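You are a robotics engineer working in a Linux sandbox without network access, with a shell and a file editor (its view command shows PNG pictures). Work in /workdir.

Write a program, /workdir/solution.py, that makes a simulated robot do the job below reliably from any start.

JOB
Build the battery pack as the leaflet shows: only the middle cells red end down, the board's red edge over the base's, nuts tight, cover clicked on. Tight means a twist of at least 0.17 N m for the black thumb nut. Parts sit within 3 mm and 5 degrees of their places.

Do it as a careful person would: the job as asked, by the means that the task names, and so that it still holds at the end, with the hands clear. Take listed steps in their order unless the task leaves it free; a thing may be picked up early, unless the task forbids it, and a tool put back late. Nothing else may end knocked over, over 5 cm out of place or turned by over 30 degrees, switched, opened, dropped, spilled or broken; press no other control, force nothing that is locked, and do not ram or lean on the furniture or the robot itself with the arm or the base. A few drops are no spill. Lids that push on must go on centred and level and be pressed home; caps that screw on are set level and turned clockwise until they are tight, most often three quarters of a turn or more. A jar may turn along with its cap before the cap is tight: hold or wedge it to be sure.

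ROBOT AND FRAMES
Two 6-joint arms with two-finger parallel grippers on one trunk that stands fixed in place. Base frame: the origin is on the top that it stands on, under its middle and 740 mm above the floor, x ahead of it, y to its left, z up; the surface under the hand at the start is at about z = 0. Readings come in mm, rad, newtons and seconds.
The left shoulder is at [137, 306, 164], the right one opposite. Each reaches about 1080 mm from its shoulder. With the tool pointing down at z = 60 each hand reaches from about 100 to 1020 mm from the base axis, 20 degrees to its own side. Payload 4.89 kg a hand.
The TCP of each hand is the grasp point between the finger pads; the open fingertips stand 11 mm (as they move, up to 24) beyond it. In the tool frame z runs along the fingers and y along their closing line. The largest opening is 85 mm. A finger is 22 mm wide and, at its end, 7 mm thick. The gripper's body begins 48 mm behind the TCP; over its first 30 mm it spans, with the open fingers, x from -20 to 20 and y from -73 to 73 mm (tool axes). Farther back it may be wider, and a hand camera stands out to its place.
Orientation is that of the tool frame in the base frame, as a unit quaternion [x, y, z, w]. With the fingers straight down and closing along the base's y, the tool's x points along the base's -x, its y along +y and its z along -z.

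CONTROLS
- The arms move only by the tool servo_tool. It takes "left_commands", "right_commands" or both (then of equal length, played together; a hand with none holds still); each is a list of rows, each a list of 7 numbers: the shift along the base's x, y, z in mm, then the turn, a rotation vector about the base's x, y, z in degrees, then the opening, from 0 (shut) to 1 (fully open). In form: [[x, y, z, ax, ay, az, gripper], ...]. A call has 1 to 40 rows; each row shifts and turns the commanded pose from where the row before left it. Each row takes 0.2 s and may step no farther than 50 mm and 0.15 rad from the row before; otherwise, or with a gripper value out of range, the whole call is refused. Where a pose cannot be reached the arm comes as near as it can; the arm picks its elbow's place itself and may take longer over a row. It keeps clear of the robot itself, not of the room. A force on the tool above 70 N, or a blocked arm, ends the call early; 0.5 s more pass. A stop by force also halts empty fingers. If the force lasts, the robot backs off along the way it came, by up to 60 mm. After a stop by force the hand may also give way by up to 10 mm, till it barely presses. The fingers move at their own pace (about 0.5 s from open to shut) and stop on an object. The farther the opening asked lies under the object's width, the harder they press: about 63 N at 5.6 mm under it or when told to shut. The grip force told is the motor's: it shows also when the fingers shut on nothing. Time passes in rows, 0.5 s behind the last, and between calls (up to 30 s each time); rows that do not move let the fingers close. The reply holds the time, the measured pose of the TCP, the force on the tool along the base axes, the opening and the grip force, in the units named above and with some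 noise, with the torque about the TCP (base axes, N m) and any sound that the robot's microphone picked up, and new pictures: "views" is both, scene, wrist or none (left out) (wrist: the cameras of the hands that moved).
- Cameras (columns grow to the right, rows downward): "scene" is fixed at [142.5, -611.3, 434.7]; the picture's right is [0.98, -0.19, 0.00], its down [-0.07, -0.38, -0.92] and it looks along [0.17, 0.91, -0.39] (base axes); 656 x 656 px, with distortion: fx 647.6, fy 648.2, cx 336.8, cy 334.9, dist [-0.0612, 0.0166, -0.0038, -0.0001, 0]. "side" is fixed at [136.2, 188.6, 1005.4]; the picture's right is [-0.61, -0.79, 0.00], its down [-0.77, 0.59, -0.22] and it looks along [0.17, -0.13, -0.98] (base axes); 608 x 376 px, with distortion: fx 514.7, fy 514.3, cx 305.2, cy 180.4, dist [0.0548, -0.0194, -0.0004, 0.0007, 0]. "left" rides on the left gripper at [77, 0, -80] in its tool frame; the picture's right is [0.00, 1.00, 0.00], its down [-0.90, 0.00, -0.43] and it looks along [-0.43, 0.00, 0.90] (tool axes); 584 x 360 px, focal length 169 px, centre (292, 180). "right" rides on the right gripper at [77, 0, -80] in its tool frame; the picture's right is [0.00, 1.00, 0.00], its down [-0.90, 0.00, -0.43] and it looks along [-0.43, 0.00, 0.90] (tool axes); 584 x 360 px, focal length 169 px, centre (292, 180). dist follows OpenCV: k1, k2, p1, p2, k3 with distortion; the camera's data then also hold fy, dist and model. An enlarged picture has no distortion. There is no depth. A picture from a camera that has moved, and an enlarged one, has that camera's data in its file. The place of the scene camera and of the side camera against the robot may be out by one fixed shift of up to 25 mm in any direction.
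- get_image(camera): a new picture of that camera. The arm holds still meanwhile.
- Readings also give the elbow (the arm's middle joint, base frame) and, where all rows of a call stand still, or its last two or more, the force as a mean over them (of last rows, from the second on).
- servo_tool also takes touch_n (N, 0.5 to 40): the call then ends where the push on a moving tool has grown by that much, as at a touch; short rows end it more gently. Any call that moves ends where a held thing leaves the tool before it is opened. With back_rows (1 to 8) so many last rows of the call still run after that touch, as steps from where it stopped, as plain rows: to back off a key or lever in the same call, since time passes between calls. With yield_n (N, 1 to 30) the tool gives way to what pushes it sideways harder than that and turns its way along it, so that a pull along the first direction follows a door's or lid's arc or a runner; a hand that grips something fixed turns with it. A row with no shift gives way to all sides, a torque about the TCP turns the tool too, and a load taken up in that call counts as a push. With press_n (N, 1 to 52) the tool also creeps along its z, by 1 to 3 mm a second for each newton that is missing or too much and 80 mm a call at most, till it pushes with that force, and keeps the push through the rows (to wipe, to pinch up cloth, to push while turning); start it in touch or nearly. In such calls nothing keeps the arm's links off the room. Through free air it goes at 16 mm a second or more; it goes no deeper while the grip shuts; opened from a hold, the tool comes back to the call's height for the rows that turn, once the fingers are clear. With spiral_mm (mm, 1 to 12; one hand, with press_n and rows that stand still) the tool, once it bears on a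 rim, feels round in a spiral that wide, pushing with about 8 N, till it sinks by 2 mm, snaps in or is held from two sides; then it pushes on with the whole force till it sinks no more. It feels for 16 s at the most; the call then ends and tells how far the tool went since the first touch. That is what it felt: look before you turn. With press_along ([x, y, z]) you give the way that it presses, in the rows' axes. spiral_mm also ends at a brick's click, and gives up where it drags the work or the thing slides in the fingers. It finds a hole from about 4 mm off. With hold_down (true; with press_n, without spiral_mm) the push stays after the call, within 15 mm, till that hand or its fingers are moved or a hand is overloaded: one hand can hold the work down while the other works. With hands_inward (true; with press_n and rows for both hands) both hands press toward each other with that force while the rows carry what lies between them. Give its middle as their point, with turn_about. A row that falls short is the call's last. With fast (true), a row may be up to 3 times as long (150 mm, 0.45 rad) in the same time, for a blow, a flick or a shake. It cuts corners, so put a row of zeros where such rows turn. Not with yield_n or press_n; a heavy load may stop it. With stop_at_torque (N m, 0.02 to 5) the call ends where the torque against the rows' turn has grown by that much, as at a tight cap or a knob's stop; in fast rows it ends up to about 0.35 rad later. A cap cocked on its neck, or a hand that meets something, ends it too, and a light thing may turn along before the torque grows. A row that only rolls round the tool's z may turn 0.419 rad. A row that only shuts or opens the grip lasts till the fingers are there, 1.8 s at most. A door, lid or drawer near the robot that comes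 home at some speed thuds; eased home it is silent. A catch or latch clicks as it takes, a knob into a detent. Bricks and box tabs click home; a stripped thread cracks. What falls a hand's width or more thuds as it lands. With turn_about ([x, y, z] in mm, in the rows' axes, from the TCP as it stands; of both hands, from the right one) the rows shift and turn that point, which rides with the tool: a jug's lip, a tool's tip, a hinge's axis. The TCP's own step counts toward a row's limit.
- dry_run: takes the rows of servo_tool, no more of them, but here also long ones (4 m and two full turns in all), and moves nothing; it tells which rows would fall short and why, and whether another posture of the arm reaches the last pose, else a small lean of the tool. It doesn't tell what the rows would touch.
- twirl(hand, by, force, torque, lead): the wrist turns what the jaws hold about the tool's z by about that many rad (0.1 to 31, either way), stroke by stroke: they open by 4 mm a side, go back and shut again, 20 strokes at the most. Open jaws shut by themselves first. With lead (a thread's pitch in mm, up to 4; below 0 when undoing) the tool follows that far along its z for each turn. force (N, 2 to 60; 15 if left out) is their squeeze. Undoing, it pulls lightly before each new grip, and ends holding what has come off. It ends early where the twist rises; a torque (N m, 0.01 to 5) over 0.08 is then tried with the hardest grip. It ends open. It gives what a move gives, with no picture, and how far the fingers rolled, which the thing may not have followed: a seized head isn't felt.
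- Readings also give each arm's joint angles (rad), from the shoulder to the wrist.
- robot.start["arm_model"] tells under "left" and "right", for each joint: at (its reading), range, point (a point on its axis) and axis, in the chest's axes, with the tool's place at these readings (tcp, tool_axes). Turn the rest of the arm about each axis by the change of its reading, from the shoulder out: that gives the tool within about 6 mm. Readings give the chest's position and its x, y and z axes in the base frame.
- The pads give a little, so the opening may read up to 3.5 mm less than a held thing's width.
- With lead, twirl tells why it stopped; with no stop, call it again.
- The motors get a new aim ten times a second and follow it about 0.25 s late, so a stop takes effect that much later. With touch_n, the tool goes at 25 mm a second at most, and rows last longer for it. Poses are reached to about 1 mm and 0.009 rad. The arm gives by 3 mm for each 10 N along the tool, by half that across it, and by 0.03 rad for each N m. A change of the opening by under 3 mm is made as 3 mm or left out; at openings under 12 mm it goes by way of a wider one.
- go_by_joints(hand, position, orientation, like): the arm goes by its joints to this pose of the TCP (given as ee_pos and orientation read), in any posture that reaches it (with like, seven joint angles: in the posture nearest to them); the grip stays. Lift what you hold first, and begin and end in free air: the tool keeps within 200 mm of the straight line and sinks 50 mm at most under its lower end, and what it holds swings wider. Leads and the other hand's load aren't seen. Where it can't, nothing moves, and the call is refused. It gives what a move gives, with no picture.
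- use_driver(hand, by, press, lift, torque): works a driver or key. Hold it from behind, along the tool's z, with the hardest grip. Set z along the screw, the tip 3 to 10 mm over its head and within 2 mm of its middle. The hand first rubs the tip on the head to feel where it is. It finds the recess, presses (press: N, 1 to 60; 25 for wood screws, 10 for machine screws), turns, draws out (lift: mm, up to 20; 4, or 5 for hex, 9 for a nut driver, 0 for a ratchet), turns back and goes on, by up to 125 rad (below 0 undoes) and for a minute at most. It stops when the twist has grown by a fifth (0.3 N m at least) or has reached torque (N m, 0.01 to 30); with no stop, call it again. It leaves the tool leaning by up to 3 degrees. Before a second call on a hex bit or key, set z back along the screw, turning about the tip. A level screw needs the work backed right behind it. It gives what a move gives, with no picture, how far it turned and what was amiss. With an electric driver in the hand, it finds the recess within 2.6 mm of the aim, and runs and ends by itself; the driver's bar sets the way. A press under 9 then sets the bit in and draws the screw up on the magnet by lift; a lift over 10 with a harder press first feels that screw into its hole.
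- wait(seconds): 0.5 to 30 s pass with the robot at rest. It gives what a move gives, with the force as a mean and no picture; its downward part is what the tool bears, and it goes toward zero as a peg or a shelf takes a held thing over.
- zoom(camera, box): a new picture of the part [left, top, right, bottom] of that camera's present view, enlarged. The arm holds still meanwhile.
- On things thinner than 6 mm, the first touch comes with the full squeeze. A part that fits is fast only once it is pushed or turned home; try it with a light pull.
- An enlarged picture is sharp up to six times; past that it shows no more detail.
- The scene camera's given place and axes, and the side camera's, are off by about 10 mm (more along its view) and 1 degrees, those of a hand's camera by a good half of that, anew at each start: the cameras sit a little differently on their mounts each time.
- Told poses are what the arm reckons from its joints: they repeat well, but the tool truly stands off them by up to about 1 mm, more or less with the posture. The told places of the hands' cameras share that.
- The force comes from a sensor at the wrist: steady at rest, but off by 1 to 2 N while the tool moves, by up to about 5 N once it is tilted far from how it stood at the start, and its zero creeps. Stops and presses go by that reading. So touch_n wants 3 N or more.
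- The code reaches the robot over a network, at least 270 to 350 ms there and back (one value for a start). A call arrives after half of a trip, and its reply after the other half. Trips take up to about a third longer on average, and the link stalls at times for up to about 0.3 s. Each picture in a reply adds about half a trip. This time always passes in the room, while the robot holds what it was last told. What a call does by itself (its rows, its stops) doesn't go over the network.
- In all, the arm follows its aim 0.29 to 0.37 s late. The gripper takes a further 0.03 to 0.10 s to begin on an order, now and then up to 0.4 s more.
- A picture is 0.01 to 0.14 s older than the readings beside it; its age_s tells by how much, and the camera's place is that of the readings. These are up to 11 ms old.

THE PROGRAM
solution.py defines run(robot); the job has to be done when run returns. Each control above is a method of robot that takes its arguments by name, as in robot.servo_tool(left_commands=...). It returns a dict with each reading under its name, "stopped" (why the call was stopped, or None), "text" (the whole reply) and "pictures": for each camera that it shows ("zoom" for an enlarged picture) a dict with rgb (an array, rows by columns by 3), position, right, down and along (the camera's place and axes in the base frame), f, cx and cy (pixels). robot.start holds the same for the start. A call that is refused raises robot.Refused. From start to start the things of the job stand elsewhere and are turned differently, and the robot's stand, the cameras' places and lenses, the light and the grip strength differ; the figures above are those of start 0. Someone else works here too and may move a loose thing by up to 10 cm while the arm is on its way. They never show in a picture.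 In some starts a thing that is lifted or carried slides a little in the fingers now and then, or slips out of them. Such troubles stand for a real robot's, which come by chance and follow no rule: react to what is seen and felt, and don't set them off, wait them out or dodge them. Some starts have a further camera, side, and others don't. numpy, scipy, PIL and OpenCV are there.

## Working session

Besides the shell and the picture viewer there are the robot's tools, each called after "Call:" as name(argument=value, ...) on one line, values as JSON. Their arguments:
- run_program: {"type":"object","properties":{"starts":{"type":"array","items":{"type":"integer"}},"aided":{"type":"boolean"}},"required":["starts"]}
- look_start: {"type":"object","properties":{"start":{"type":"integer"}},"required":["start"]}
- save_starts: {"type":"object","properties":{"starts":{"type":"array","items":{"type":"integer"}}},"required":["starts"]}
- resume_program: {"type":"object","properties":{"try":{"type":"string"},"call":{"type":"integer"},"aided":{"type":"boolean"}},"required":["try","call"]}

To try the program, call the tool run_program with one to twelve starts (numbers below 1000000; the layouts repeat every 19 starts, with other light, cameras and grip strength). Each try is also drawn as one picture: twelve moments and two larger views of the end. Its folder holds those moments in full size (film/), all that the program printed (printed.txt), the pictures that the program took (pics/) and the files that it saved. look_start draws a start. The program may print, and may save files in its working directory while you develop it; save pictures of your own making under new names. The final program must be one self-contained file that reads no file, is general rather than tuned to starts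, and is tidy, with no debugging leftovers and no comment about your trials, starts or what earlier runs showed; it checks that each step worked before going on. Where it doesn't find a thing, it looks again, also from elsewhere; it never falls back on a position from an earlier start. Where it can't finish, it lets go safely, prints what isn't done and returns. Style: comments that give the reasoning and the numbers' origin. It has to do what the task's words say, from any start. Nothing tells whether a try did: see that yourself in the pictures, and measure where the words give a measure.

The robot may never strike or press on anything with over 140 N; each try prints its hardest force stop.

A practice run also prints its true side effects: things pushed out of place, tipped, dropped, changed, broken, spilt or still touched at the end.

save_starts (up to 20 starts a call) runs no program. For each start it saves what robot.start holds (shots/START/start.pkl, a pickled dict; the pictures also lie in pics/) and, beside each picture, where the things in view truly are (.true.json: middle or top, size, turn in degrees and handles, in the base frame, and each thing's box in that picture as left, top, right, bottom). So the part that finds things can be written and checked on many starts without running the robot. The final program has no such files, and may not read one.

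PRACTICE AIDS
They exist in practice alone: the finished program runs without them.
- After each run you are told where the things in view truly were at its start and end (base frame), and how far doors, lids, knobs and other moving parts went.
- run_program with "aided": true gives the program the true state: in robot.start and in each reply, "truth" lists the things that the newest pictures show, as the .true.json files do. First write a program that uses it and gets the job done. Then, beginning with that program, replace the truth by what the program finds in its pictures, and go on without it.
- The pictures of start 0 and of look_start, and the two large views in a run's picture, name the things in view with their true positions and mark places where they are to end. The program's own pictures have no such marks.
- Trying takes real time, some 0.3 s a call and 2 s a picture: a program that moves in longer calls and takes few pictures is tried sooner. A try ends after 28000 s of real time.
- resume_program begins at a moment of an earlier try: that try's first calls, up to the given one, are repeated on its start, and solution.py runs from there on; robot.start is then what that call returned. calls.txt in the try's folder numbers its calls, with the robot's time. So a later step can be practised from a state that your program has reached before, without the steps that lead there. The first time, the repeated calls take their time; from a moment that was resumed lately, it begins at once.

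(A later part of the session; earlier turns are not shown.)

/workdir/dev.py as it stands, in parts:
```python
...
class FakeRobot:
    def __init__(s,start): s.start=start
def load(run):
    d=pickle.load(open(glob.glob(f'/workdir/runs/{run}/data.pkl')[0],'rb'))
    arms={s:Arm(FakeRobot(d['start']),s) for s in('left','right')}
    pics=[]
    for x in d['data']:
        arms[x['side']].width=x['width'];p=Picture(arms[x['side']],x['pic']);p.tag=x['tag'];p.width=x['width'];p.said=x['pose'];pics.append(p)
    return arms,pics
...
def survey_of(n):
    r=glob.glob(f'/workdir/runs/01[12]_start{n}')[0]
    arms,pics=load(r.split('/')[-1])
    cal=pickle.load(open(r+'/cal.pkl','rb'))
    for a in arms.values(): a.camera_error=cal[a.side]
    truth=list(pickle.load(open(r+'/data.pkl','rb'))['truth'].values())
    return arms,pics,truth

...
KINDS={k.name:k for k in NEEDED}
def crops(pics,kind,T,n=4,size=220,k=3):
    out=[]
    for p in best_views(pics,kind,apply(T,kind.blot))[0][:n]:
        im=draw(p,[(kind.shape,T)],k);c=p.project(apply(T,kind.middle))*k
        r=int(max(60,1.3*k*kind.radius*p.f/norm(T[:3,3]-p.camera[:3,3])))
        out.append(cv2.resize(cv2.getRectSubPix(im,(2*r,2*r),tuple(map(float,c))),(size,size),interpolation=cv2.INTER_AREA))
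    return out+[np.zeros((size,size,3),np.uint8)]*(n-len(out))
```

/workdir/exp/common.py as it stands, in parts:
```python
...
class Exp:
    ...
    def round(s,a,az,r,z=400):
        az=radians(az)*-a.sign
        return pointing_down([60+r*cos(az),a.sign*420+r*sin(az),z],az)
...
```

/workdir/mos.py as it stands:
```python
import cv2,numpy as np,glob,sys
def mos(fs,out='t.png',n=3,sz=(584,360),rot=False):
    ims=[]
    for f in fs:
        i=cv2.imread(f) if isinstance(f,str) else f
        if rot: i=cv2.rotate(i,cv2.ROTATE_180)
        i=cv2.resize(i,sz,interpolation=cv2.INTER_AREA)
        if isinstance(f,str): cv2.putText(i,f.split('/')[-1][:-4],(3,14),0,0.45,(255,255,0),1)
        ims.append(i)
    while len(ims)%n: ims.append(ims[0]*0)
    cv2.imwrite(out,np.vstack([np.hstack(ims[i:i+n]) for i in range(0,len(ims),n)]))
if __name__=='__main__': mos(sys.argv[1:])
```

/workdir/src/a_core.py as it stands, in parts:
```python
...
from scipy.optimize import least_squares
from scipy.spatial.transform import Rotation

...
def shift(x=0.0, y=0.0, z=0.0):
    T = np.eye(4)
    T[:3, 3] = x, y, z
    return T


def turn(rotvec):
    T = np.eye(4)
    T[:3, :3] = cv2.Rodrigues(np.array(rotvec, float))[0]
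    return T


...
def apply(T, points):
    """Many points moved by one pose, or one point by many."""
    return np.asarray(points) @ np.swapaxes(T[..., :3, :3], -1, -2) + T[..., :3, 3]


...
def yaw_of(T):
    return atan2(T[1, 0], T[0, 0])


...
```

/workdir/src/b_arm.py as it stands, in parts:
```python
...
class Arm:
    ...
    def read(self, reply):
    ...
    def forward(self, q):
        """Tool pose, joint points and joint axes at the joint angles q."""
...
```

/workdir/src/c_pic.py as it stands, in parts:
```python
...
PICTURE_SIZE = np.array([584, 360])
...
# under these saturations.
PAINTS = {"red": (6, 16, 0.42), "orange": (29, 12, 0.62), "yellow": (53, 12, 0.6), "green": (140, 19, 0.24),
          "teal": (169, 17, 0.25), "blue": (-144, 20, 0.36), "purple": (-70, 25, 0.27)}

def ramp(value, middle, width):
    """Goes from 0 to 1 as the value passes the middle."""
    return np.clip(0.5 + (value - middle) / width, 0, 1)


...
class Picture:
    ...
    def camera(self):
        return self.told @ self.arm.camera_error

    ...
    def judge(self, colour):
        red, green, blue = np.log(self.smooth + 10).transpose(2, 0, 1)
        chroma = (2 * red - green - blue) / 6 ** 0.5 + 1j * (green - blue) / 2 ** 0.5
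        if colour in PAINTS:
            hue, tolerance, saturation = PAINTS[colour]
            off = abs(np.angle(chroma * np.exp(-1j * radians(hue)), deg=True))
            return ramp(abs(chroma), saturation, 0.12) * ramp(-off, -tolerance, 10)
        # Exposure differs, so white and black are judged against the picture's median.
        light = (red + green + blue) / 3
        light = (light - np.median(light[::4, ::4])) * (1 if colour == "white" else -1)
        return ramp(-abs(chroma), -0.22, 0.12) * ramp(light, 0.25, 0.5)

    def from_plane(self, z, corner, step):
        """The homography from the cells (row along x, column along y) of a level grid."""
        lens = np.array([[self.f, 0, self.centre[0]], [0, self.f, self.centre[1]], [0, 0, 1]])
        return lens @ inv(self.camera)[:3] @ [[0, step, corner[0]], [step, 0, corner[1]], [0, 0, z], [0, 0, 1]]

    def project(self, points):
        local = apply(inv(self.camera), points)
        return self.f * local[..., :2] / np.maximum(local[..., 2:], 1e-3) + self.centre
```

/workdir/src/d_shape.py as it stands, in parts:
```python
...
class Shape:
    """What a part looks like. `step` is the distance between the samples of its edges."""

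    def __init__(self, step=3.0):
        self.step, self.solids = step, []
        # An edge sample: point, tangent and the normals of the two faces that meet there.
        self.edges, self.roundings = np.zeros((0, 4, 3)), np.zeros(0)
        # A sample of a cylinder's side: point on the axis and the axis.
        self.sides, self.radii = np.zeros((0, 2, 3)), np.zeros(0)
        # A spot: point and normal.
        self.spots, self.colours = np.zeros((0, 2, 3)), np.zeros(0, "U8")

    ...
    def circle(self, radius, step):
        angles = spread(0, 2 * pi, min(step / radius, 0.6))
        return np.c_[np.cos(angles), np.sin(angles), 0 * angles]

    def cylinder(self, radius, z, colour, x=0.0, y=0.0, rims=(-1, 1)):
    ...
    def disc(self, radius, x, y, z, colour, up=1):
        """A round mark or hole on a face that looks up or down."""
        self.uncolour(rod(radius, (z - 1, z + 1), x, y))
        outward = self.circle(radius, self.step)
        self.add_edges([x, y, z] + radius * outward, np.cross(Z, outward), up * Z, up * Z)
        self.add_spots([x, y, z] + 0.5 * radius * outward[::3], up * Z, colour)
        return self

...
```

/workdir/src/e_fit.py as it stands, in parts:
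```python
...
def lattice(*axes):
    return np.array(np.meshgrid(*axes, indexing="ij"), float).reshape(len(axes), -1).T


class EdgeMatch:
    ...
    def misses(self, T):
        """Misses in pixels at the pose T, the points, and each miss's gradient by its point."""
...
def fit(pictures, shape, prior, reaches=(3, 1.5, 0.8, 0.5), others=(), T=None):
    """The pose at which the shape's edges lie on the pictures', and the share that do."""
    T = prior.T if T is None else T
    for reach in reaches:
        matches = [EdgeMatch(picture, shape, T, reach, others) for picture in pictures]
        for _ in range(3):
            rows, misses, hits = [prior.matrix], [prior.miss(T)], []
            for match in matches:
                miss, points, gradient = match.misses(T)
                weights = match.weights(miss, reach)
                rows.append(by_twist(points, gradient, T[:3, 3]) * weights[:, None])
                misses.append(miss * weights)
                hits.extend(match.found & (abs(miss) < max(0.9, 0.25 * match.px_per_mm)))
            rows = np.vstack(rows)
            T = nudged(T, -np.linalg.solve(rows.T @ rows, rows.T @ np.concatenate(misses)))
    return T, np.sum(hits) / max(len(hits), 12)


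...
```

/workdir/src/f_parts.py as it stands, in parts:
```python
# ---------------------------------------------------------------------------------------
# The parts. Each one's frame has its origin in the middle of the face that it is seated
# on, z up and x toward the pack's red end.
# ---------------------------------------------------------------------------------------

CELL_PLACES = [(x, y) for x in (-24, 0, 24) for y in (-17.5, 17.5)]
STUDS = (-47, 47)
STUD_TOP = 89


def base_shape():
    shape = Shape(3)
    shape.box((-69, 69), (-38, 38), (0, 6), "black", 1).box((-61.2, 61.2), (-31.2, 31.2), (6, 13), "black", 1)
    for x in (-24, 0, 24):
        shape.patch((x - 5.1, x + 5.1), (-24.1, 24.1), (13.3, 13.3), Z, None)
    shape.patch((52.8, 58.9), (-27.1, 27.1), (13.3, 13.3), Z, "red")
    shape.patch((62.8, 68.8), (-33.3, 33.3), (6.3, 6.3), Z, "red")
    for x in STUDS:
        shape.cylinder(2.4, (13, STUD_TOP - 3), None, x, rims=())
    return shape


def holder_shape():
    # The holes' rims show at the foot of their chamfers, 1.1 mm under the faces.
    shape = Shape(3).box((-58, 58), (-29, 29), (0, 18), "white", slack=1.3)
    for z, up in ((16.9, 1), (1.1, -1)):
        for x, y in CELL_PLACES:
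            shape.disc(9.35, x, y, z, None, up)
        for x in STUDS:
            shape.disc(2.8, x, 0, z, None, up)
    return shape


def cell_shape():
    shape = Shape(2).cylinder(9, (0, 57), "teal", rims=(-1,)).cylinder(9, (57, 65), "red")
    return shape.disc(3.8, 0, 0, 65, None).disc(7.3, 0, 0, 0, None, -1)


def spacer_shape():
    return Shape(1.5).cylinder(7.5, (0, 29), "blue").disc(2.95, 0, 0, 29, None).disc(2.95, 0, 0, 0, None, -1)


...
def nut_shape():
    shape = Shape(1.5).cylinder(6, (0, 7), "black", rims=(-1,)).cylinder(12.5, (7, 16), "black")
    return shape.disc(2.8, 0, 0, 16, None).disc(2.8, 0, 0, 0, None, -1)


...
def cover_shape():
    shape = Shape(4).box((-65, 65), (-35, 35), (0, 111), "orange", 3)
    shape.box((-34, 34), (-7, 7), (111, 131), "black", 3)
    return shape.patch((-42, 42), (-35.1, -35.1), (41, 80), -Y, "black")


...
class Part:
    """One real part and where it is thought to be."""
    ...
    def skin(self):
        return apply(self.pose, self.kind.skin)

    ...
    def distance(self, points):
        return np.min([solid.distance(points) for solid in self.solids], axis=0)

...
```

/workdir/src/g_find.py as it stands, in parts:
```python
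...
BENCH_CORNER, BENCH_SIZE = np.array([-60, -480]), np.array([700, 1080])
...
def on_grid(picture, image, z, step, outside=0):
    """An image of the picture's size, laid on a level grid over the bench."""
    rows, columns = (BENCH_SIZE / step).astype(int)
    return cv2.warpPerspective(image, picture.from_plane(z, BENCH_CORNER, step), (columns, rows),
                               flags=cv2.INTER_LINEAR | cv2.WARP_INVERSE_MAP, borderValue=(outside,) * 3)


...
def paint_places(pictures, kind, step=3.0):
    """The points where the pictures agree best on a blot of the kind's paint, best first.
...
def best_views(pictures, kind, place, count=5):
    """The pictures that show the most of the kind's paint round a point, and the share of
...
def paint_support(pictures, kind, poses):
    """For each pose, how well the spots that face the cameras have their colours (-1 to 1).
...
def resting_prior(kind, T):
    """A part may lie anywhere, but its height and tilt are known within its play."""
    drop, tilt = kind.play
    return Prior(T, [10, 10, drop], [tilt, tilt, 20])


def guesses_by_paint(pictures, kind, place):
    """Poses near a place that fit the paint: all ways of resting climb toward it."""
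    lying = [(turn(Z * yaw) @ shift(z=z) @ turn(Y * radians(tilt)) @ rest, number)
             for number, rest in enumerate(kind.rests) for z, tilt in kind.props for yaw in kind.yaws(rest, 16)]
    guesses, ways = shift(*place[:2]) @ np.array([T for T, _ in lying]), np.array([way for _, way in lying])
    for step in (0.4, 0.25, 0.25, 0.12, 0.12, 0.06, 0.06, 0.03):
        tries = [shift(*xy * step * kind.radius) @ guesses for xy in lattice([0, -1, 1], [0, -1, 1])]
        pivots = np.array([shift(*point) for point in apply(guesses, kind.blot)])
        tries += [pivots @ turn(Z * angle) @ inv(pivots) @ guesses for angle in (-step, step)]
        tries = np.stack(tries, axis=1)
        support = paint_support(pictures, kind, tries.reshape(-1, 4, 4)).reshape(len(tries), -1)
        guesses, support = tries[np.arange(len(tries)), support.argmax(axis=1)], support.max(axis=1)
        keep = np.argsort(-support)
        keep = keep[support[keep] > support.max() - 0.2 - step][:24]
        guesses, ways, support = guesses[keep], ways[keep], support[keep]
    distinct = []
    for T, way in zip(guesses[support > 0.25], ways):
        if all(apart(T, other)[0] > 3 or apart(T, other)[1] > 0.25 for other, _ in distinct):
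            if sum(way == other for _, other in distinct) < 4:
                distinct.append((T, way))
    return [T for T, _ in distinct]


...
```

View /workdir/t.png

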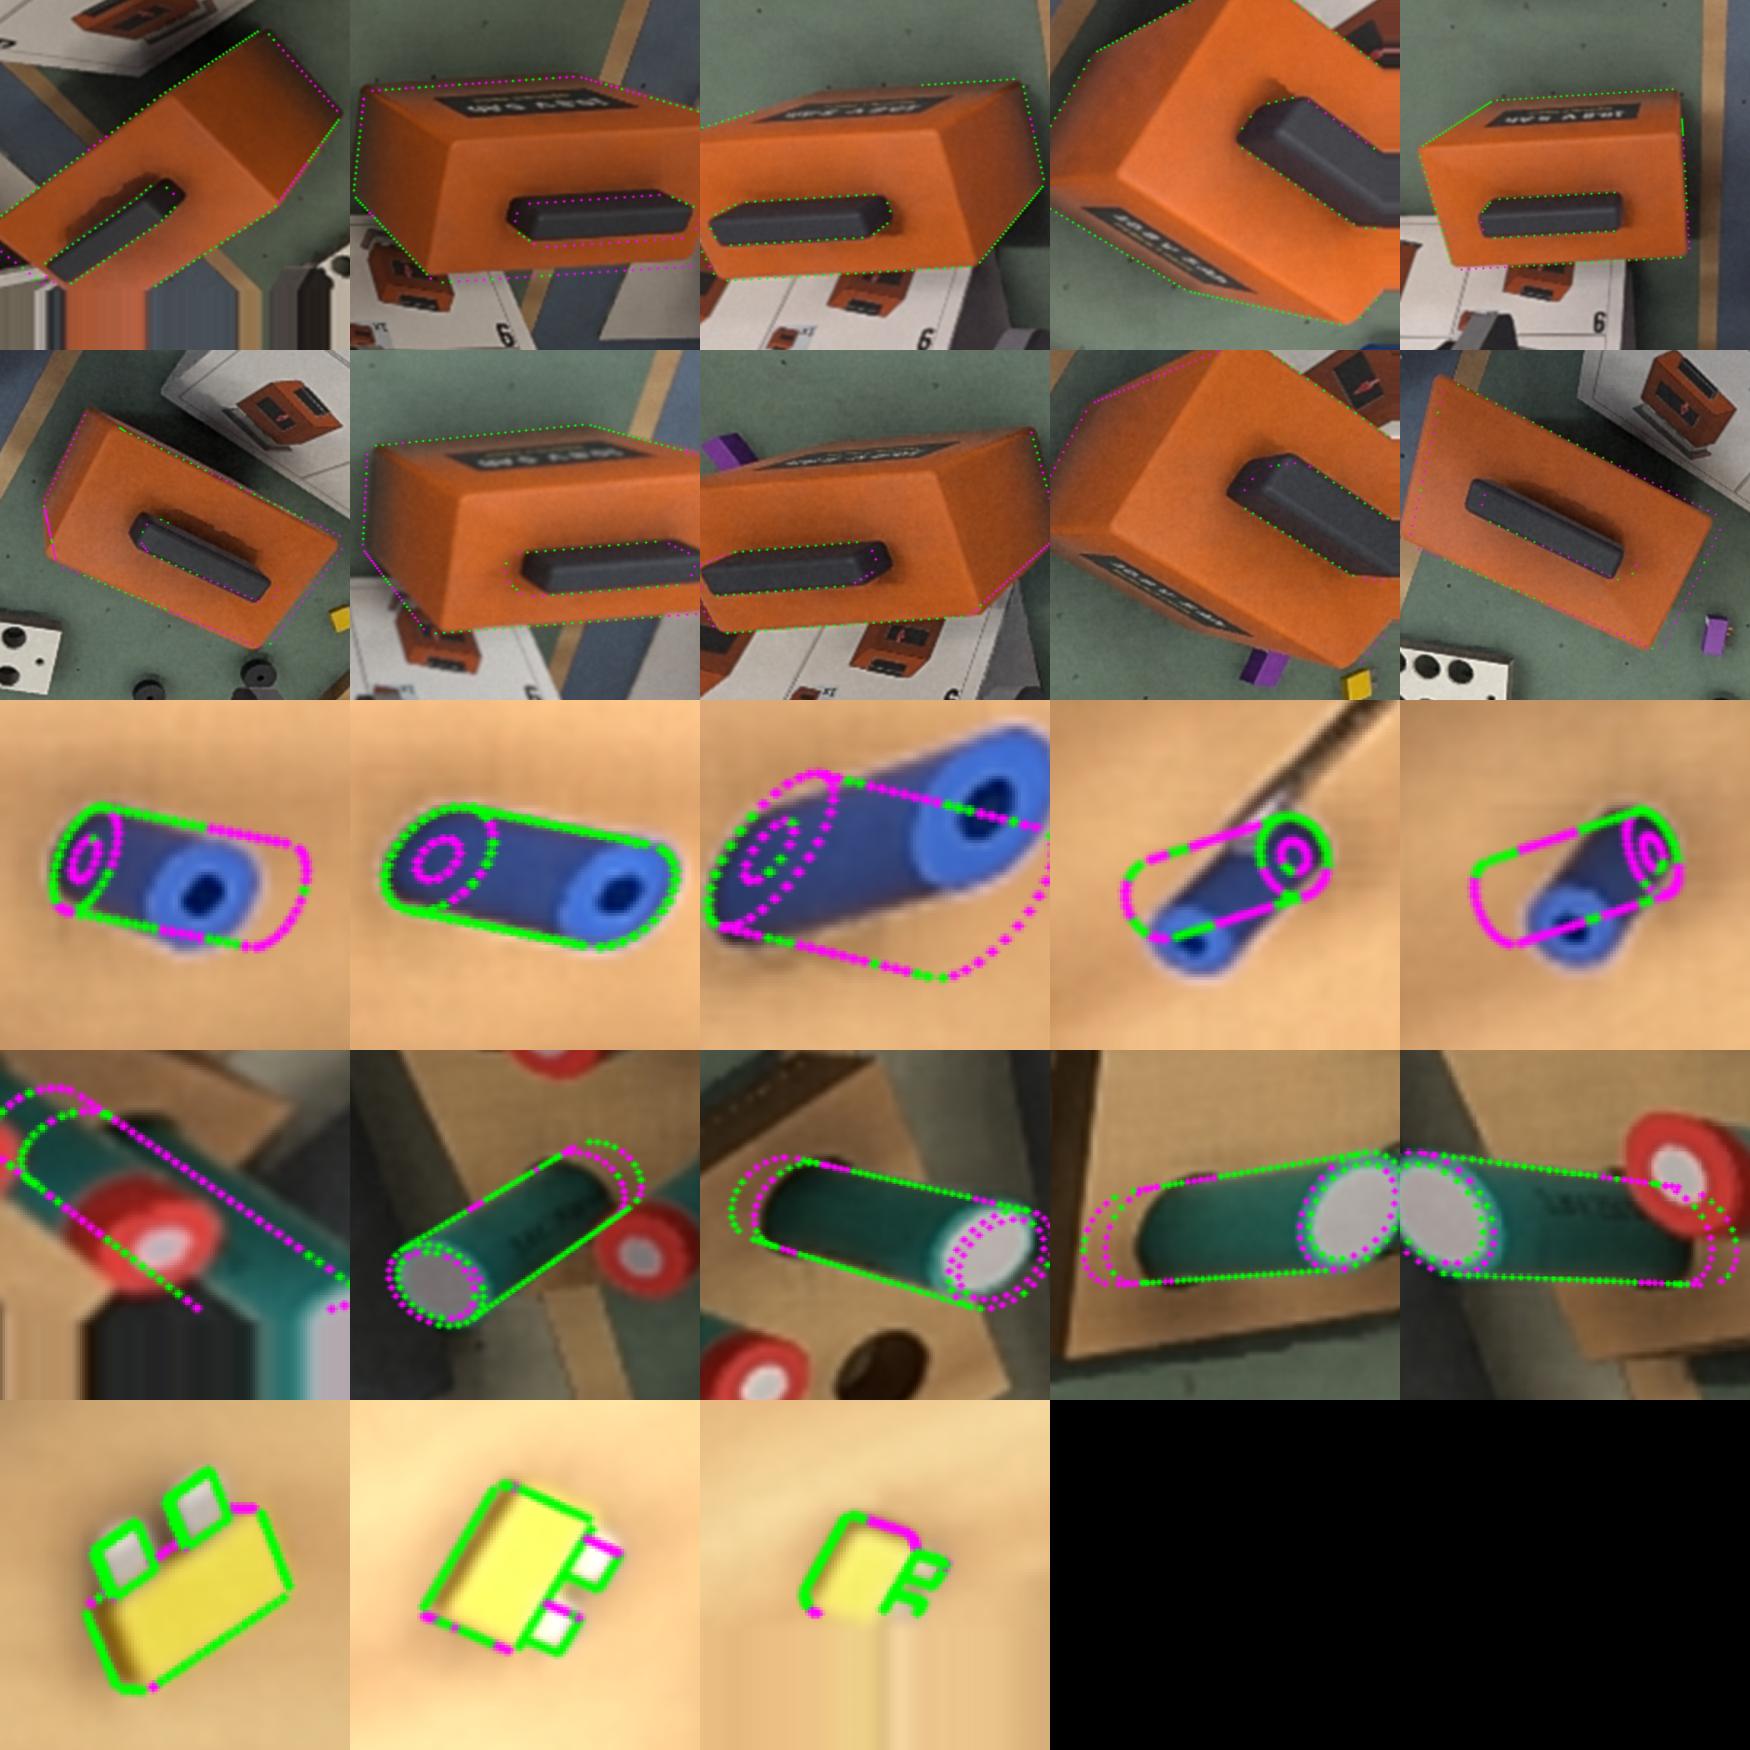

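```bash
cd /workdir && python - <<'E'
s=open('src/c_pic.py').read()
s=s.replace('"yellow": (53, 12, 0.6)','"yellow": (55, 11, 0.52)').replace('"blue": (-144, 20, 0.36)','"blue": (-137, 27, 0.34)')
s=s.replace('''        # Exposure differs''','''        grey = ramp(-abs(chroma), -0.22, 0.12)
        if colour == "grey":
            return grey
        # Exposure differs''').replace("return ramp(-abs(chroma), -0.22, 0.12) * ramp(light, 0.25, 0.5)","return grey * ramp(light, 0.25, 0.5)")
open('src/c_pic.py','w').write(s)
s=open('src/f_parts.py').read()
s=s.replace('(111, 131), "black", 3)','(111, 131), "grey", 3)').replace('(41, 80), -Y, "black")','(41, 80), -Y, "grey")')
open('src/f_parts.py','w').write(s)
s=open('src/g_find.py').read()
s=s.replace('''        keep = np.argsort(-support)
        keep = keep[support[keep] > support.max() - 0.2 - step][:24]
''','''        order = np.argsort(-support)
        rank = np.array([np.sum(ways[order[:i]] == ways[number]) for i, number in enumerate(order)])
        keep = order[(rank == 0) | (rank < 16) & (support[order] > support.max() - 0.15 - step)]
''')
s+='''# ---------------------------------------------------------------------------------------
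# Everything else on the bench, as a cloud of points
# ---------------------------------------------------------------------------------------

def relief(pictures, step=2.0):
    """Points on the edges of whatever stands on the bench.

    Laid on a level plane, the pictures' edges coincide where a real edge lies at that
    height. Each edge pixel takes the height at which the pictures agree best, and counts
    if at least four pictures put an edge into the same place."""
    heights = np.r_[np.arange(0, 60, 3.0), np.arange(60, 200, 4.0)]
    levels = [np.log(picture.smooth + 25) for picture in pictures]
    best = np.zeros((len(pictures), *PICTURE_SIZE[::-1]), np.float32)
    layer = np.zeros(best.shape, np.uint8)
    grid = tuple((BENCH_SIZE / step).astype(int))
    for number, z in enumerate(heights):
        total, views = np.zeros((*grid, 6), np.float32), np.zeros(grid, np.float32)
        for picture, level in zip(pictures, levels):
            laid = on_grid(picture, level, z, step, np.nan)
            left, top, width, height = cv2.boundingRect(np.uint8(np.isfinite(laid[..., 0])))
            if min(width, height) > 3:
                window = np.s_[top:top + height, left:left + width]
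                slopes = np.dstack([cv2.Sobel(laid[window], -1, *order, scale=1 / 8) for order in ((1, 0), (0, 1))])
                strength = np.sqrt(np.einsum("ijk,ijk->ij", slopes, slopes) + 0.06 ** 2)
                total[window] += np.nan_to_num(slopes / strength[..., None])
                views[window] += np.isfinite(strength)
        agreement = np.sqrt(np.einsum("ijk,ijk->ij", total, total)) / (views + 2) * np.float32(1 - z / 2000)
        for i, picture in enumerate(pictures):
            seen = cv2.warpPerspective(agreement, picture.from_plane(z, BENCH_CORNER, step), tuple(PICTURE_SIZE))
            layer[i][seen > best[i]] = number
            best[i] = np.maximum(best[i], seen)
    votes, cells, points = np.zeros((len(heights), *grid), np.uint8), [], []
    for i, picture in enumerate(pictures):
        edge = cv2.Canny(cv2.GaussianBlur(picture.rgb, (0, 0), 1), 25, 50, L2gradient=True) > 0
        v, u = np.nonzero(edge & (best[i] > 0.45))
        eye = picture.camera[:3, 3]
        rays = apply(picture.camera, np.c_[(np.c_[u, v] - picture.centre) / picture.f, np.ones(len(u))]) - eye
        points.append(eye + rays * ((heights[layer[i][v, u]] - eye[2]) / rays[:, 2])[:, None])
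        place = np.round((points[-1][:, :2] - BENCH_CORNER) / step).astype(int)
        cells.append(np.c_[layer[i][v, u], np.clip(place, 0, np.array(grid) - 1)])
        marks = np.zeros_like(votes)
        marks[tuple(cells[-1].T)] = 1
        votes += ndimage.maximum_filter(marks, (3, 2, 2))
    points = np.vstack(points)[votes[tuple(np.vstack(cells).T)] >= 4]
    return np.unique(np.round(points[points[:, 2] > 5] / 3), axis=0) * 3


'''
open('src/g_find.py','w').write(s)
s=open('t1.py').read()
s+='''    t0=time.time();cl=relief(pics);pickle.dump(cl,open(f'/tmp/cloud{n}.pkl','wb'));print('   cloud',len(cl),f'{time.time()-t0:.0f}s')
'''
open('t1.py','w').write(s)
E
export OMP_NUM_THREADS=1 OPENBLAS_NUM_THREADS=1; (python t1.py 19 20 21 22 23 24 25 26 27 28 > /tmp/a.txt 2>&1 &  python t1.py 29 30 31 32 33 34 35 36 37 > /tmp/b.txt 2>&1; wait); cat /tmp/a.txt /tmp/b.txt | grep -v cloud | sed 's/ ([0-9.]*)//g; s/ 2\.[0-9][0-9]/ ./g'; grep cloud /tmp/a.txt | head -3
```

```text
19 35s cover . at [475. 339.  64.] t0 | board 1.98 | holder . . | cell . . 1.93 1.86 1.70 1.47 | base . | spacer . . | module . | fuse . | nut . .
20 32s cover 1.84 at [478. 249.  64.] t2 | board . | holder . . | cell . . . . 1.98 1.89 | base 1.80 | spacer . . | module . BAD e[-2.5  5.9  0.1] t-0 y0 | fuse . | nut . .
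21 33s cover 1.97 at [466. 303.  64.] t0 | board 1.99 | holder . . | cell . . . . 1.98 1.89 | base 1.97 | spacer . . | module . | fuse . | nut . .
22 33s cover 1.86 at [411. 244.  64.] t1 | board . | holder . 1.89 BAD e[-0.3  4.7 -0.5] t1 y-0 | cell . . . . 1.86 1.56 | base . | spacer . . | module . | fuse . | nut . .
23 35s cover . at [461. 255.  64.] t0 | board . | holder . . | cell . . . . . . | base . | spacer . 1.57 BAD e[ 2.7 -8.2 -7.5] t90 y0 | module . | fuse . | nut . .
24 35s cover . at [446. 402.  65.] t0 | board 1.98 | holder . . | cell . . . . . . | base 1.86 | spacer . . | module . | fuse . | nut . .
25 35s cover 1.75 at [461. 242.  66.] t1 | board . | holder . . | cell . . . . 1.98 1.95 | base 1.78 | spacer . 1.77 BAD e[-1.5  7.  -7.6] t90 y0 | module . | fuse . | nut . .
26 37s cover . at [400. 242.  35.] t90 | board . | holder . . | cell . . . . . . | base 1.96 | spacer . . | module . | fuse . | nut . . BAD e[-0.9  1.6 -0.9] t0 y0
27 33s cover . at [468. 166.  64.] t0 | board . | holder . . | cell . . . . 1.84 1.78 | base . | spacer . . | module . | fuse . | nut . .
28 32s cover 1.88 BAD e[ 0.3 -0.3 -2.1] t0 y180 | board 1.93 | holder . . | cell . . . . 1.89 1.65 | base 1.97 | spacer . . | module . | fuse . | nut . .
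29 37s cover . at [412. 272.  64.] t0 | board 1.89 | holder . . | cell . . 1.90 1.70 1.58 1.54 | base 1.95 | spacer . . | module . | fuse . | nut . .
30 35s cover 1.92 at [414. 468.  35.] t90 | board . | holder . . | cell . . . . 1.94 1.53 | base . | spacer . . | module . | fuse . | nut . .
31 38s cover . at [420. 277.  64.] t0 | board . | holder . . | cell . . . . 1.90 1.87 | base . | spacer . . | module . | fuse . | nut . .
32 35s cover . at [483. 215.  64.] t0 | board . | holder . BAD e[1.2 2.  0.7] t0 y-0 . | cell . . . 1.93 1.84 1.81 | base 1.93 | spacer . . | module . | fuse . | nut . .
33 30s cover . at [463. 145.  64.] t0 | board . | holder . . | cell . . . . 1.86 1.78 | base . | spacer . . | module . | fuse . | nut . .
34 33s cover . at [459. 260.  64.] t0 | board . | holder . . | cell . . . . . 1.91 | base . | spacer . . | module . | fuse . | nut . .
35 34s cover 1.92 at [460. 268.  65.] t1 | board . | holder . . | cell . . . . 1.99 BAD e[0.1 1.7 1.1] t1 y0 1.94 | base . | spacer . . | module . | fuse . | nut . .
36 34s cover 1.99 BAD e[1.7 1.3 0.2] t0 y180 | board . | holder . . | cell . 1.97 1.88 1.84 1.81 BAD e[2.6 0.5 0.8] t1 y0 1.57 BAD e[-1.  -2.1  1. ] t-1 y0 | base 1.77 | spacer . . BAD e[-0.2  0.9 -2.8] t1 y0 | module 1.86 | fuse . BAD e[ 2.1 -0.8  0. ] t-1 y0 | nut . BAD e[-1.7 -0.8 -0.8] t0 y0 .
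37 35s cover . at [463. 248.  64.] t0 | board . | holder . . | cell . . . 1.93 1.84 1.76 | base 1.93 | spacer . . | module . | fuse . | nut . .
   cloud 26619 16s
   cloud 25275 16s
   cloud 24487 16s
```

```bash
cd /workdir && python - <<'E'
from dev import *
arms,pics,truth=survey_of(25)
pl=paint_places(pics,SPACER);print(pl[:6],[t['centre'] for t in truth if 'spacer' in t['name']])
for p in pl[:3]:
    P,ag=best_views(pics,SPACER,p)
    for g in guesses_by_paint(P,SPACER,p):
        T,sh=fit(P,SPACER.shape,resting_prior(SPACER,g),(1.5,.9,.5,.5));print(p,apply(g,SPACER.middle),g[2,2].round(),paint_support(P,SPACER,g[None]),sh,paint_support(P,SPACER,T[None]))
arms,pics,truth=survey_of(36)
p=paint_places(pics,COVER)[0];P,ag=best_views(pics,COVER,p)
for g in guesses_by_paint(P,COVER,p):
    T,sh=fit(P,COVER.shape,resting_prior(COVER,g),(4,2.4,1.2,.5));print(p,apply(g,COVER.middle),np.degrees(yaw_of(g)).round(),g[2,2].round(),paint_support(P,COVER,g[None]),sh,paint_support(P,COVER,T[None]))
T=shift(481,261,0)@turn(Z*radians(-87))
mos(crops(pics,COVER,T,n=4,size=450),'t.png',n=4,sz=(450,450))
E
```

```text
[[327. 264.   8.]
 [150. 138.  14.]] [[153.0, 139.0, 15.0], [328.0, 263.0, 15.0]]
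[327. 264.   8.] [327.49 262.53  14.5 ] 1.0 [0.96] 0.3095723014256619 [0.94]
[327. 264.   8.] [327.   269.55   7.5 ] 0.0 [0.73] 0.5625 [0.72]
[150. 138.  14.] [152.12 138.98  14.5 ] 1.0 [0.74] 0.9775051124744376 [0.74]
[150. 138.  14.] [150.   140.12   7.5 ] 0.0 [0.54] 0.43232323232323233 [0.54]
[486. 291.  56.] [483.04 260.41  65.5 ] 94.0 1.0 [0.81] 0.6945812807881774 [0.8]
[486. 291.  56.] [483.04 272.25  65.5 ] -87.0 1.0 [0.8] 0.49502982107355864 [0.81]
[486. 291.  56.] [476.02 271.65  35.  ] -87.0 0.0 [0.66] 0.2813333333333333 [0.63]
[486. 291.  56.] [473.13 273.86  35.  ] -82.0 0.0 [0.64] 0.2281134401972873 [0.65]
[486. 291.  56.] [557.87 312.15  35.  ] -51.0 0.0 [0.49] 0.24078624078624078 [0.5]
```

View /workdir/t.png

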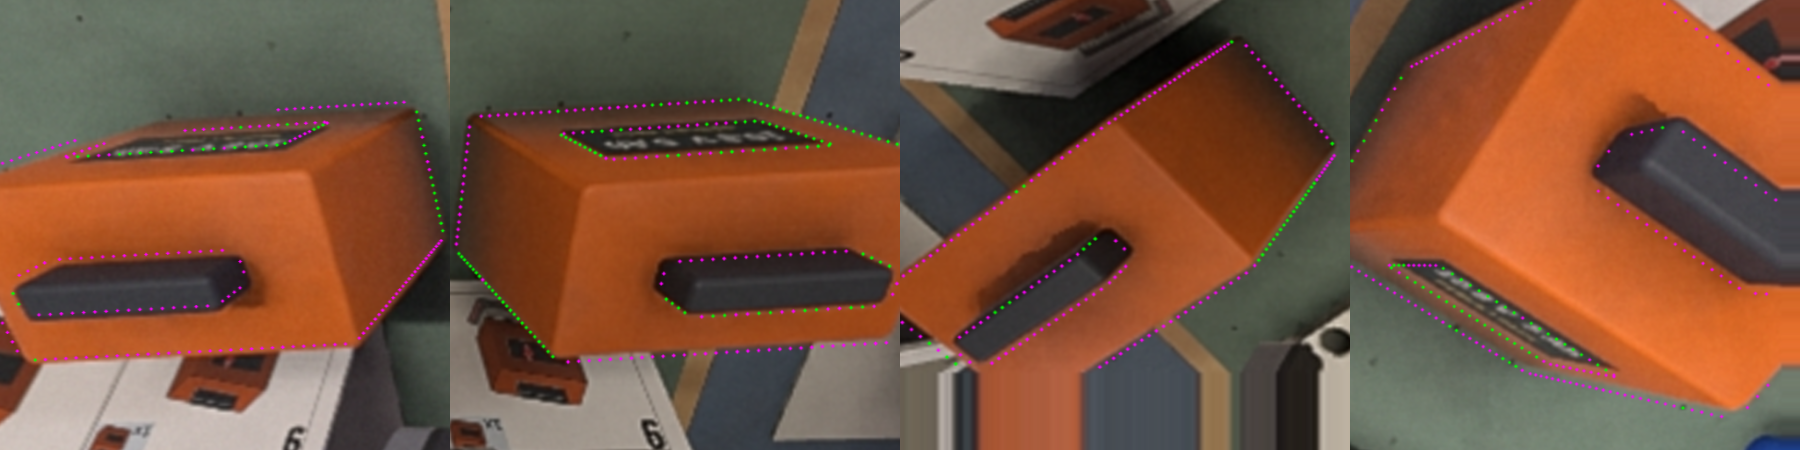

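```bash
cd /workdir && python - <<'E'
s=open('src/e_fit.py').read()
s=s.replace('''            rows = np.vstack(rows)
            T = nudged''','''            if shape.is_round:      # its spin about its axis can't be seen, and must not drift
                rows.append([[0, 0, 0, *(1e4 * T[:3, 2])]])
                misses.append([0])
            rows = np.vstack(rows)
            T = nudged''')
open('src/e_fit.py','w').write(s)
s=open('src/d_shape.py').read()
s=s.replace('''    def __init__(self, step=3.0):
        self.step, self.solids = step, []''','''    def __init__(self, step=3.0, is_round=False):
        self.step, self.is_round, self.solids = step, is_round, []''')
open('src/d_shape.py','w').write(s)
s=open('src/f_parts.py').read()
s=s.replace('Shape(2).cylinder','Shape(2, is_round=True).cylinder').replace('''    return Shape(1.5).cylinder(7.5, (0, 29), "blue").disc(''','''    shape = Shape(1.5, is_round=True).cylinder(7.5, (0, 29), "blue")
    return shape.disc(''').replace('Shape(1.5).cylinder(6','Shape(1.5, is_round=True).cylinder(6')
open('src/f_parts.py','w').write(s)
E
python - <<'E'
from dev import *
arms,pics,truth=survey_of(30)
a=arms['left'];T,p,ax=a.forward(a.q);print(T[:3,3],'\n',p,'\n',ax,'\n',np.degrees(a.limits).T)
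cl=pickle.load(open('/tmp/cloud30.pkl','rb'));known=[Part(KINDS[k],T) for k,T in pickle.load(open('/tmp/known30.pkl','rb'))]
ims=[]
for n in(30,26,33):
    cl=pickle.load(open(f'/tmp/cloud{n}.pkl','rb'));known=[Part(KINDS[k],T) for k,T in pickle.load(open(f'/tmp/known{n}.pkl','rb'))]
    for p in known: cl=cl[p.distance(cl)>6]
    im=np.zeros((700,1080,3),np.uint8)
    for p in known:
        for x,y,z in p.skin: im[int(639-x),int(np.clip(599-y,0,1079))]=90
    cl=cl[np.argsort(cl[:,2])];col=cv2.applyColorMap(np.uint8(np.sqrt(cl[:,2]/200)*255)[:,None],cv2.COLORMAP_TURBO)[:,0]
    for (x,y,z),c in zip(cl,col): cv2.circle(im,(int(599-y),int(639-x)),2,tuple(map(int,c)),-1)
    ims.append(im);print(len(cl))
mos(ims,'t.png',n=2,sz=(900,583))
E
```

```text
[465.26 524.77 314.45] 
 [[ 60.   419.9  164.2 ]
 [135.47 304.41 164.2 ]
 [-15.51 362.12 578.51]
 [312.12 576.33 556.47]
 [381.59 469.95 556.47]
 [465.26 524.72 456.45]] 
 [[ 0.    0.   -1.  ]
 [-0.55  0.84  0.  ]
 [-0.55  0.84  0.  ]
 [ 0.55 -0.84 -0.  ]
 [ 0.84  0.55 -0.  ]
 [ 0.   -0.    1.  ]] 
 [[-170.  -95.    2.  -66. -170. -175.]
 [ 170.  112.  164.  273.  170.  175.]]
22079
21799
18753
```

View /workdir/t.png

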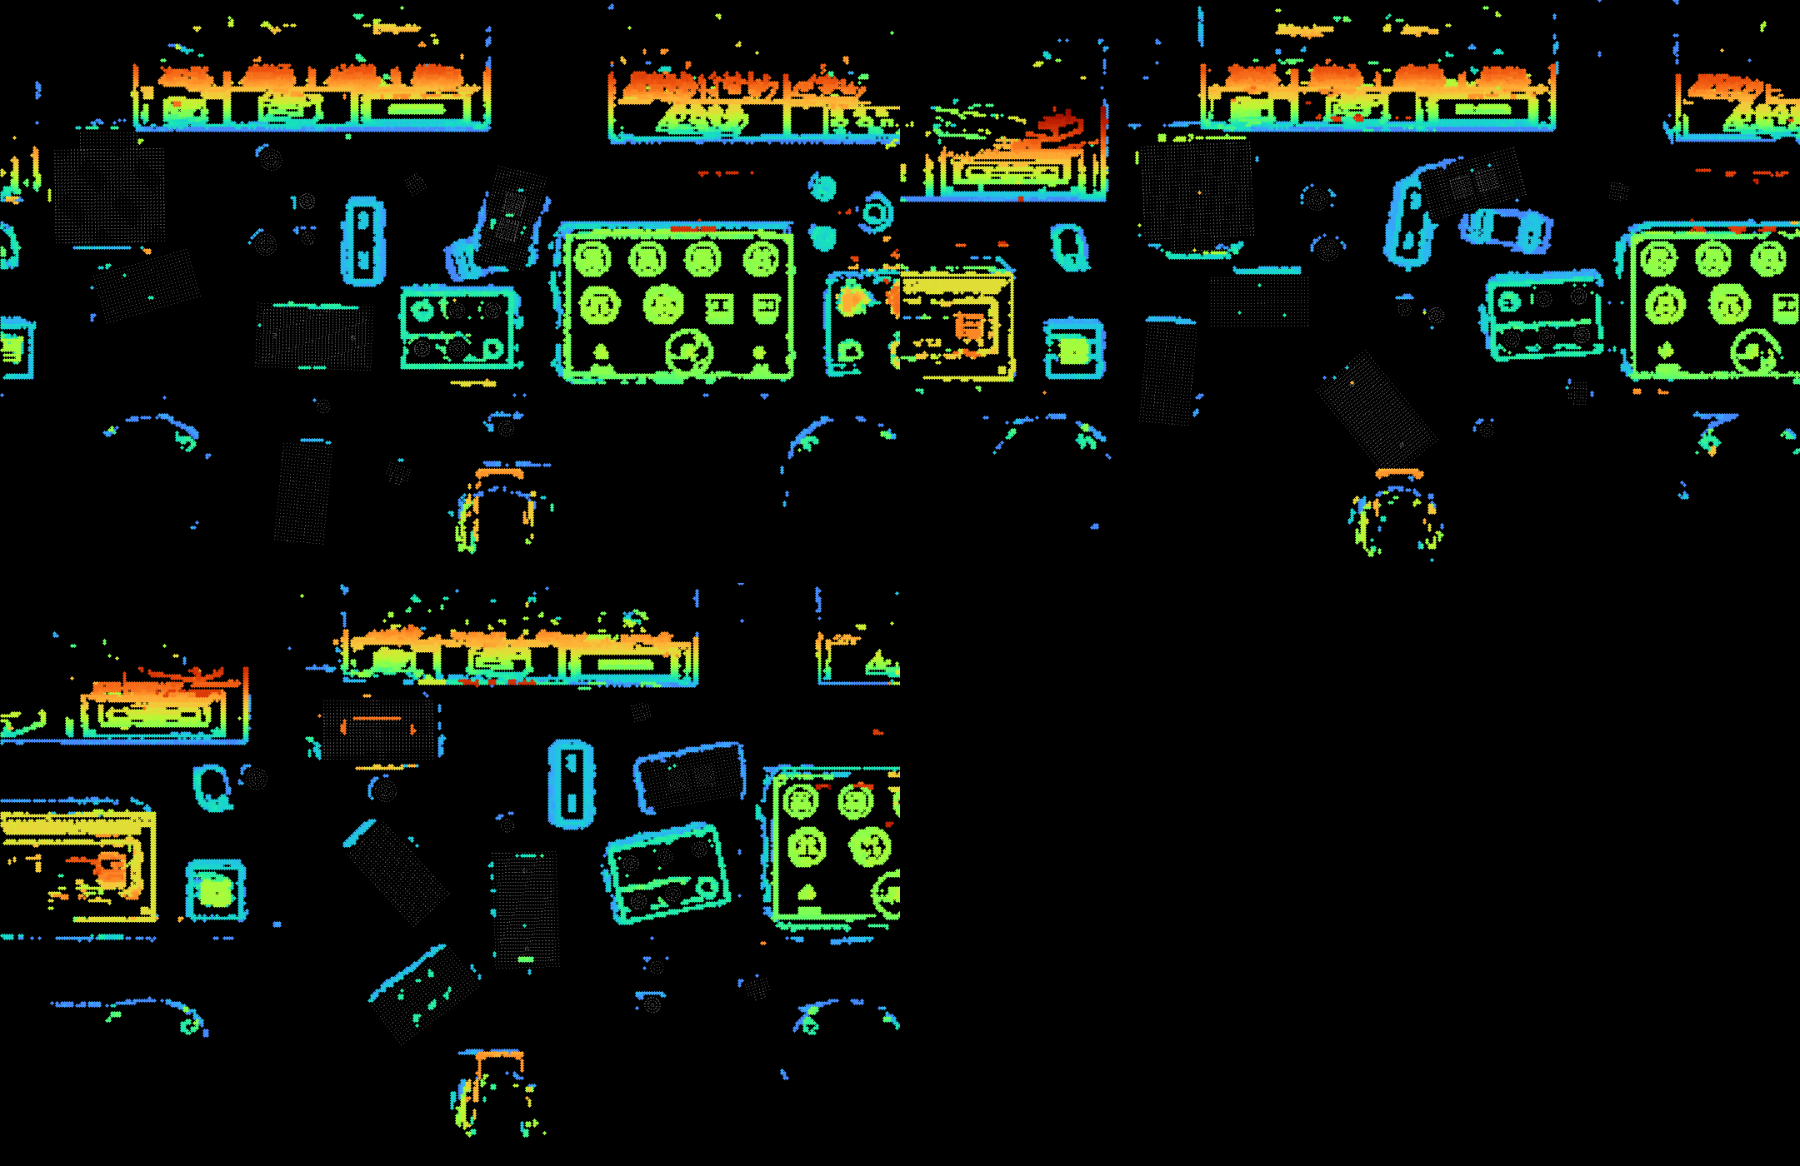

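```bash
cd /workdir && python - <<'E'
s=open('src/g_find.py').read()
i=s.index('def relief(')
s=s[:i]+'''def edge_heights(pictures, heights, step):
    """For each pixel of each picture, the number of the height at which the pictures' edges
    agree best when they are laid on a level plane, and how well they agree there."""
    levels = [np.log(picture.smooth + 25) for picture in pictures]
    best = np.zeros((len(pictures), *PICTURE_SIZE[::-1]), np.float32)
    layer = np.zeros(best.shape, np.uint8)
    grid = tuple((BENCH_SIZE / step).astype(int))
    for number, z in enumerate(heights):
        total, views = np.zeros((*grid, 6), np.float32), np.zeros(grid, np.float32)
        for picture, level in zip(pictures, levels):
            laid = on_grid(picture, level, z, step, np.nan)
            left, top, width, height = cv2.boundingRect(np.uint8(np.isfinite(laid[..., 0])))
            if min(width, height) > 3:
                window = np.s_[top:top + height, left:left + width]
                slopes = np.dstack([cv2.Sobel(laid[window], -1, *order, scale=1 / 8) for order in ((1, 0), (0, 1))])
                strength = np.sqrt(np.einsum("ijk,ijk->ij", slopes, slopes) + 0.06 ** 2)
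                total[window] += np.nan_to_num(slopes / strength[..., None])
                views[window] += np.isfinite(strength)
        agreement = np.sqrt(np.einsum("ijk,ijk->ij", total, total)) / (views + 2) * np.float32(1 - z / 2000)
        for i, picture in enumerate(pictures):
            seen = cv2.warpPerspective(agreement, picture.from_plane(z, BENCH_CORNER, step), tuple(PICTURE_SIZE))
            layer[i][seen > best[i]] = number
            best[i] = np.maximum(best[i], seen)
    return layer, best


def strange_edges(picture, parts):
    """The picture's edge pixels that belong to none of the known parts."""
    edges = cv2.Canny(cv2.GaussianBlur(picture.rgb, (0, 0), 1), 25, 50, L2gradient=True)
    for solid in (solid for part in parts for solid in part.solids):
        hull = cv2.convexHull(np.int32(np.clip(picture.project(solid.skin(12)), -3000, 3000)))
        cv2.fillConvexPoly(edges, hull, 0)
        cv2.polylines(edges, [hull], True, 0, 7)
    return edges > 0


def relief(pictures, parts, step=2.0):
    """Points on the edges of whatever else stands on the bench.

    A point counts if four pictures put an edge there, and their cameras don't stand in one
    line: an edge that runs along such a line would fit at any height."""
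    heights = np.r_[np.arange(0, 60, 3.0), np.arange(60, 200, 4.0)]
    layer, agreement = edge_heights(pictures, heights, step)
    eyes = np.array([picture.camera[:3, 3] for picture in pictures])
    voters = np.zeros((len(heights), *(BENCH_SIZE / step).astype(int)), np.uint64)      # a bit for each picture
    cells, points = [], []
    for i, (picture, eye) in enumerate(zip(pictures, eyes)):
        v, u = np.nonzero(strange_edges(picture, parts) & (agreement[i] > 0.45))
        rays = apply(picture.camera, np.c_[(np.c_[u, v] - picture.centre) / picture.f, np.ones(len(u))]) - eye
        points.append(eye + rays * ((heights[layer[i][v, u]] - eye[2]) / rays[:, 2])[:, None])
        place = np.round((points[-1][:, :2] - BENCH_CORNER) / step).astype(int)
        cells.append(np.c_[layer[i][v, u], place])
        for offset in lattice([-1, 0, 1], [0, 1], [0, 1]).astype(int):
            voters[tuple(np.clip(cells[-1] + offset, 0, np.array(voters.shape) - 1).T)] |= np.uint64(1 << i)
    bits = voters[tuple(np.clip(np.vstack(cells), 0, np.array(voters.shape) - 1).T)]
    groups, group_of = np.unique(bits, return_inverse=True)
    members = (groups[:, None] >> np.arange(len(pictures), dtype=np.uint64)) & np.uint64(1) > 0
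    sound = np.array([row.sum() >= 4 and np.linalg.eigvalsh(np.cov(eyes[row, :2].T))[0] > 30 ** 2 for row in members])
    points = np.vstack(points)[sound[group_of]]
    points = np.unique(np.round(points[points[:, 2] > 5] / 3), axis=0) * 3
    for part in parts:
        points = points[part.distance(points) > 4]
    return points[KDTree(points).query_ball_point(points, 8, return_length=True) >= 6]


'''
open('src/g_find.py','w').write(s)
s=open('src/a_core.py').read()
s=s.replace('from scipy.spatial.transform','from scipy.spatial import KDTree\nfrom scipy.spatial.transform')
open('src/a_core.py','w').write(s)
s=open('t1.py').read()
s=s.replace('relief(pics)','relief(pics,known)')
open('t1.py','w').write(s)
E
cat >> dev.py <<'E'

def cloud_image(cl,known):
    im=np.zeros((700,1080,3),np.uint8)
    for p in known:
        for x,y,z in p.skin: im[int(np.clip(639-x,0,699)),int(np.clip(599-y,0,1079))]=140
    cl=cl[np.argsort(cl[:,2])];col=cv2.applyColorMap(np.uint8(np.clip(np.sqrt(cl[:,2]/200),0,1)*255)[:,None],cv2.COLORMAP_TURBO)[:,0]
    for (x,y,z),c in zip(cl,col): cv2.circle(im,(int(599-y),int(639-x)),2,tuple(map(int,c)),-1)
    return im
def stored(n):
    return pickle.load(open(f'/tmp/cloud{n}.pkl','rb')),[Part(KINDS[k],T) for k,T in pickle.load(open(f'/tmp/known{n}.pkl','rb'))]
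E
export OMP_NUM_THREADS=1 OPENBLAS_NUM_THREADS=1; (python t1.py 19 20 21 22 23 24 25 26 27 28 > /tmp/a.txt 2>&1 &  python t1.py 29 30 31 32 33 34 35 36 37 > /tmp/b.txt 2>&1; wait); cat /tmp/a.txt /tmp/b.txt | grep -v cloud | sed 's/ ([0-9.]*)//g; s/ 2\.[0-9][0-9]/ ./g' | grep BAD; grep cloud /tmp/a.txt | head -3
python - <<'E'
from dev import *
mos([cloud_image(*stored(n)) for n in(30,26,33,21,24,36)],'t.png',n=2,sz=(900,583))
E
```

```text
20 33s cover 1.84 at [478. 249.  64.] t2 | board . | holder . . | cell . . . . 1.87 1.79 | base 1.80 | spacer . . | module . BAD e[-2.5  5.9  0.1] t-0 y0 | fuse . | nut . .
22 33s cover 1.86 at [411. 244.  64.] t1 | board . | holder . 1.89 BAD e[-0.3  4.7 -0.5] t1 y-0 | cell . . . . 1.82 1.52 | base . | spacer . . | module . | fuse . | nut . .
26 36s cover . at [400. 242.  35.] t90 | board . | holder . . | cell . . . . . 1.99 | base 1.96 | spacer . . | module . | fuse . | nut . . BAD e[-0.9  1.6 -0.9] t0 y0
28 32s cover 1.88 BAD e[ 0.3 -0.3 -2.1] t0 y180 | board 1.93 | holder . . | cell . 1.99 1.99 1.98 1.84 1.60 | base 1.97 | spacer . . | module . | fuse . | nut . .
32 35s cover . at [483. 215.  64.] t0 | board . | holder . BAD e[1.2 2.  0.7] t0 y-0 . | cell . . . 1.97 1.84 1.78 | base 1.93 | spacer . . | module . | fuse . | nut . .
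35 32s cover 1.92 at [460. 268.  65.] t1 | board . | holder . . | cell . . . 1.99 BAD e[0.1 1.7 1.2] t1 y0 1.91 1.90 | base . | spacer . . | module . | fuse . | nut . .
36 34s cover 1.99 BAD e[1.7 1.3 0.2] t0 y180 | board . | holder . . | cell . 1.99 1.88 1.85 BAD e[2.6 0.5 0.7] t1 y0 1.82 1.56 BAD e[-1.1 -2.1  0.9] t-1 y0 | base 1.77 | spacer . . BAD e[ 0.2  1.5 -3.3] t1 y0 | module 1.86 | fuse . BAD e[ 2.1 -0.8  0. ] t-1 y0 | nut . BAD e[-1.7 -0.9 -0.6] t0 y0 .
   cloud 15452 14s
   cloud 14258 14s
   cloud 13944 14s
```

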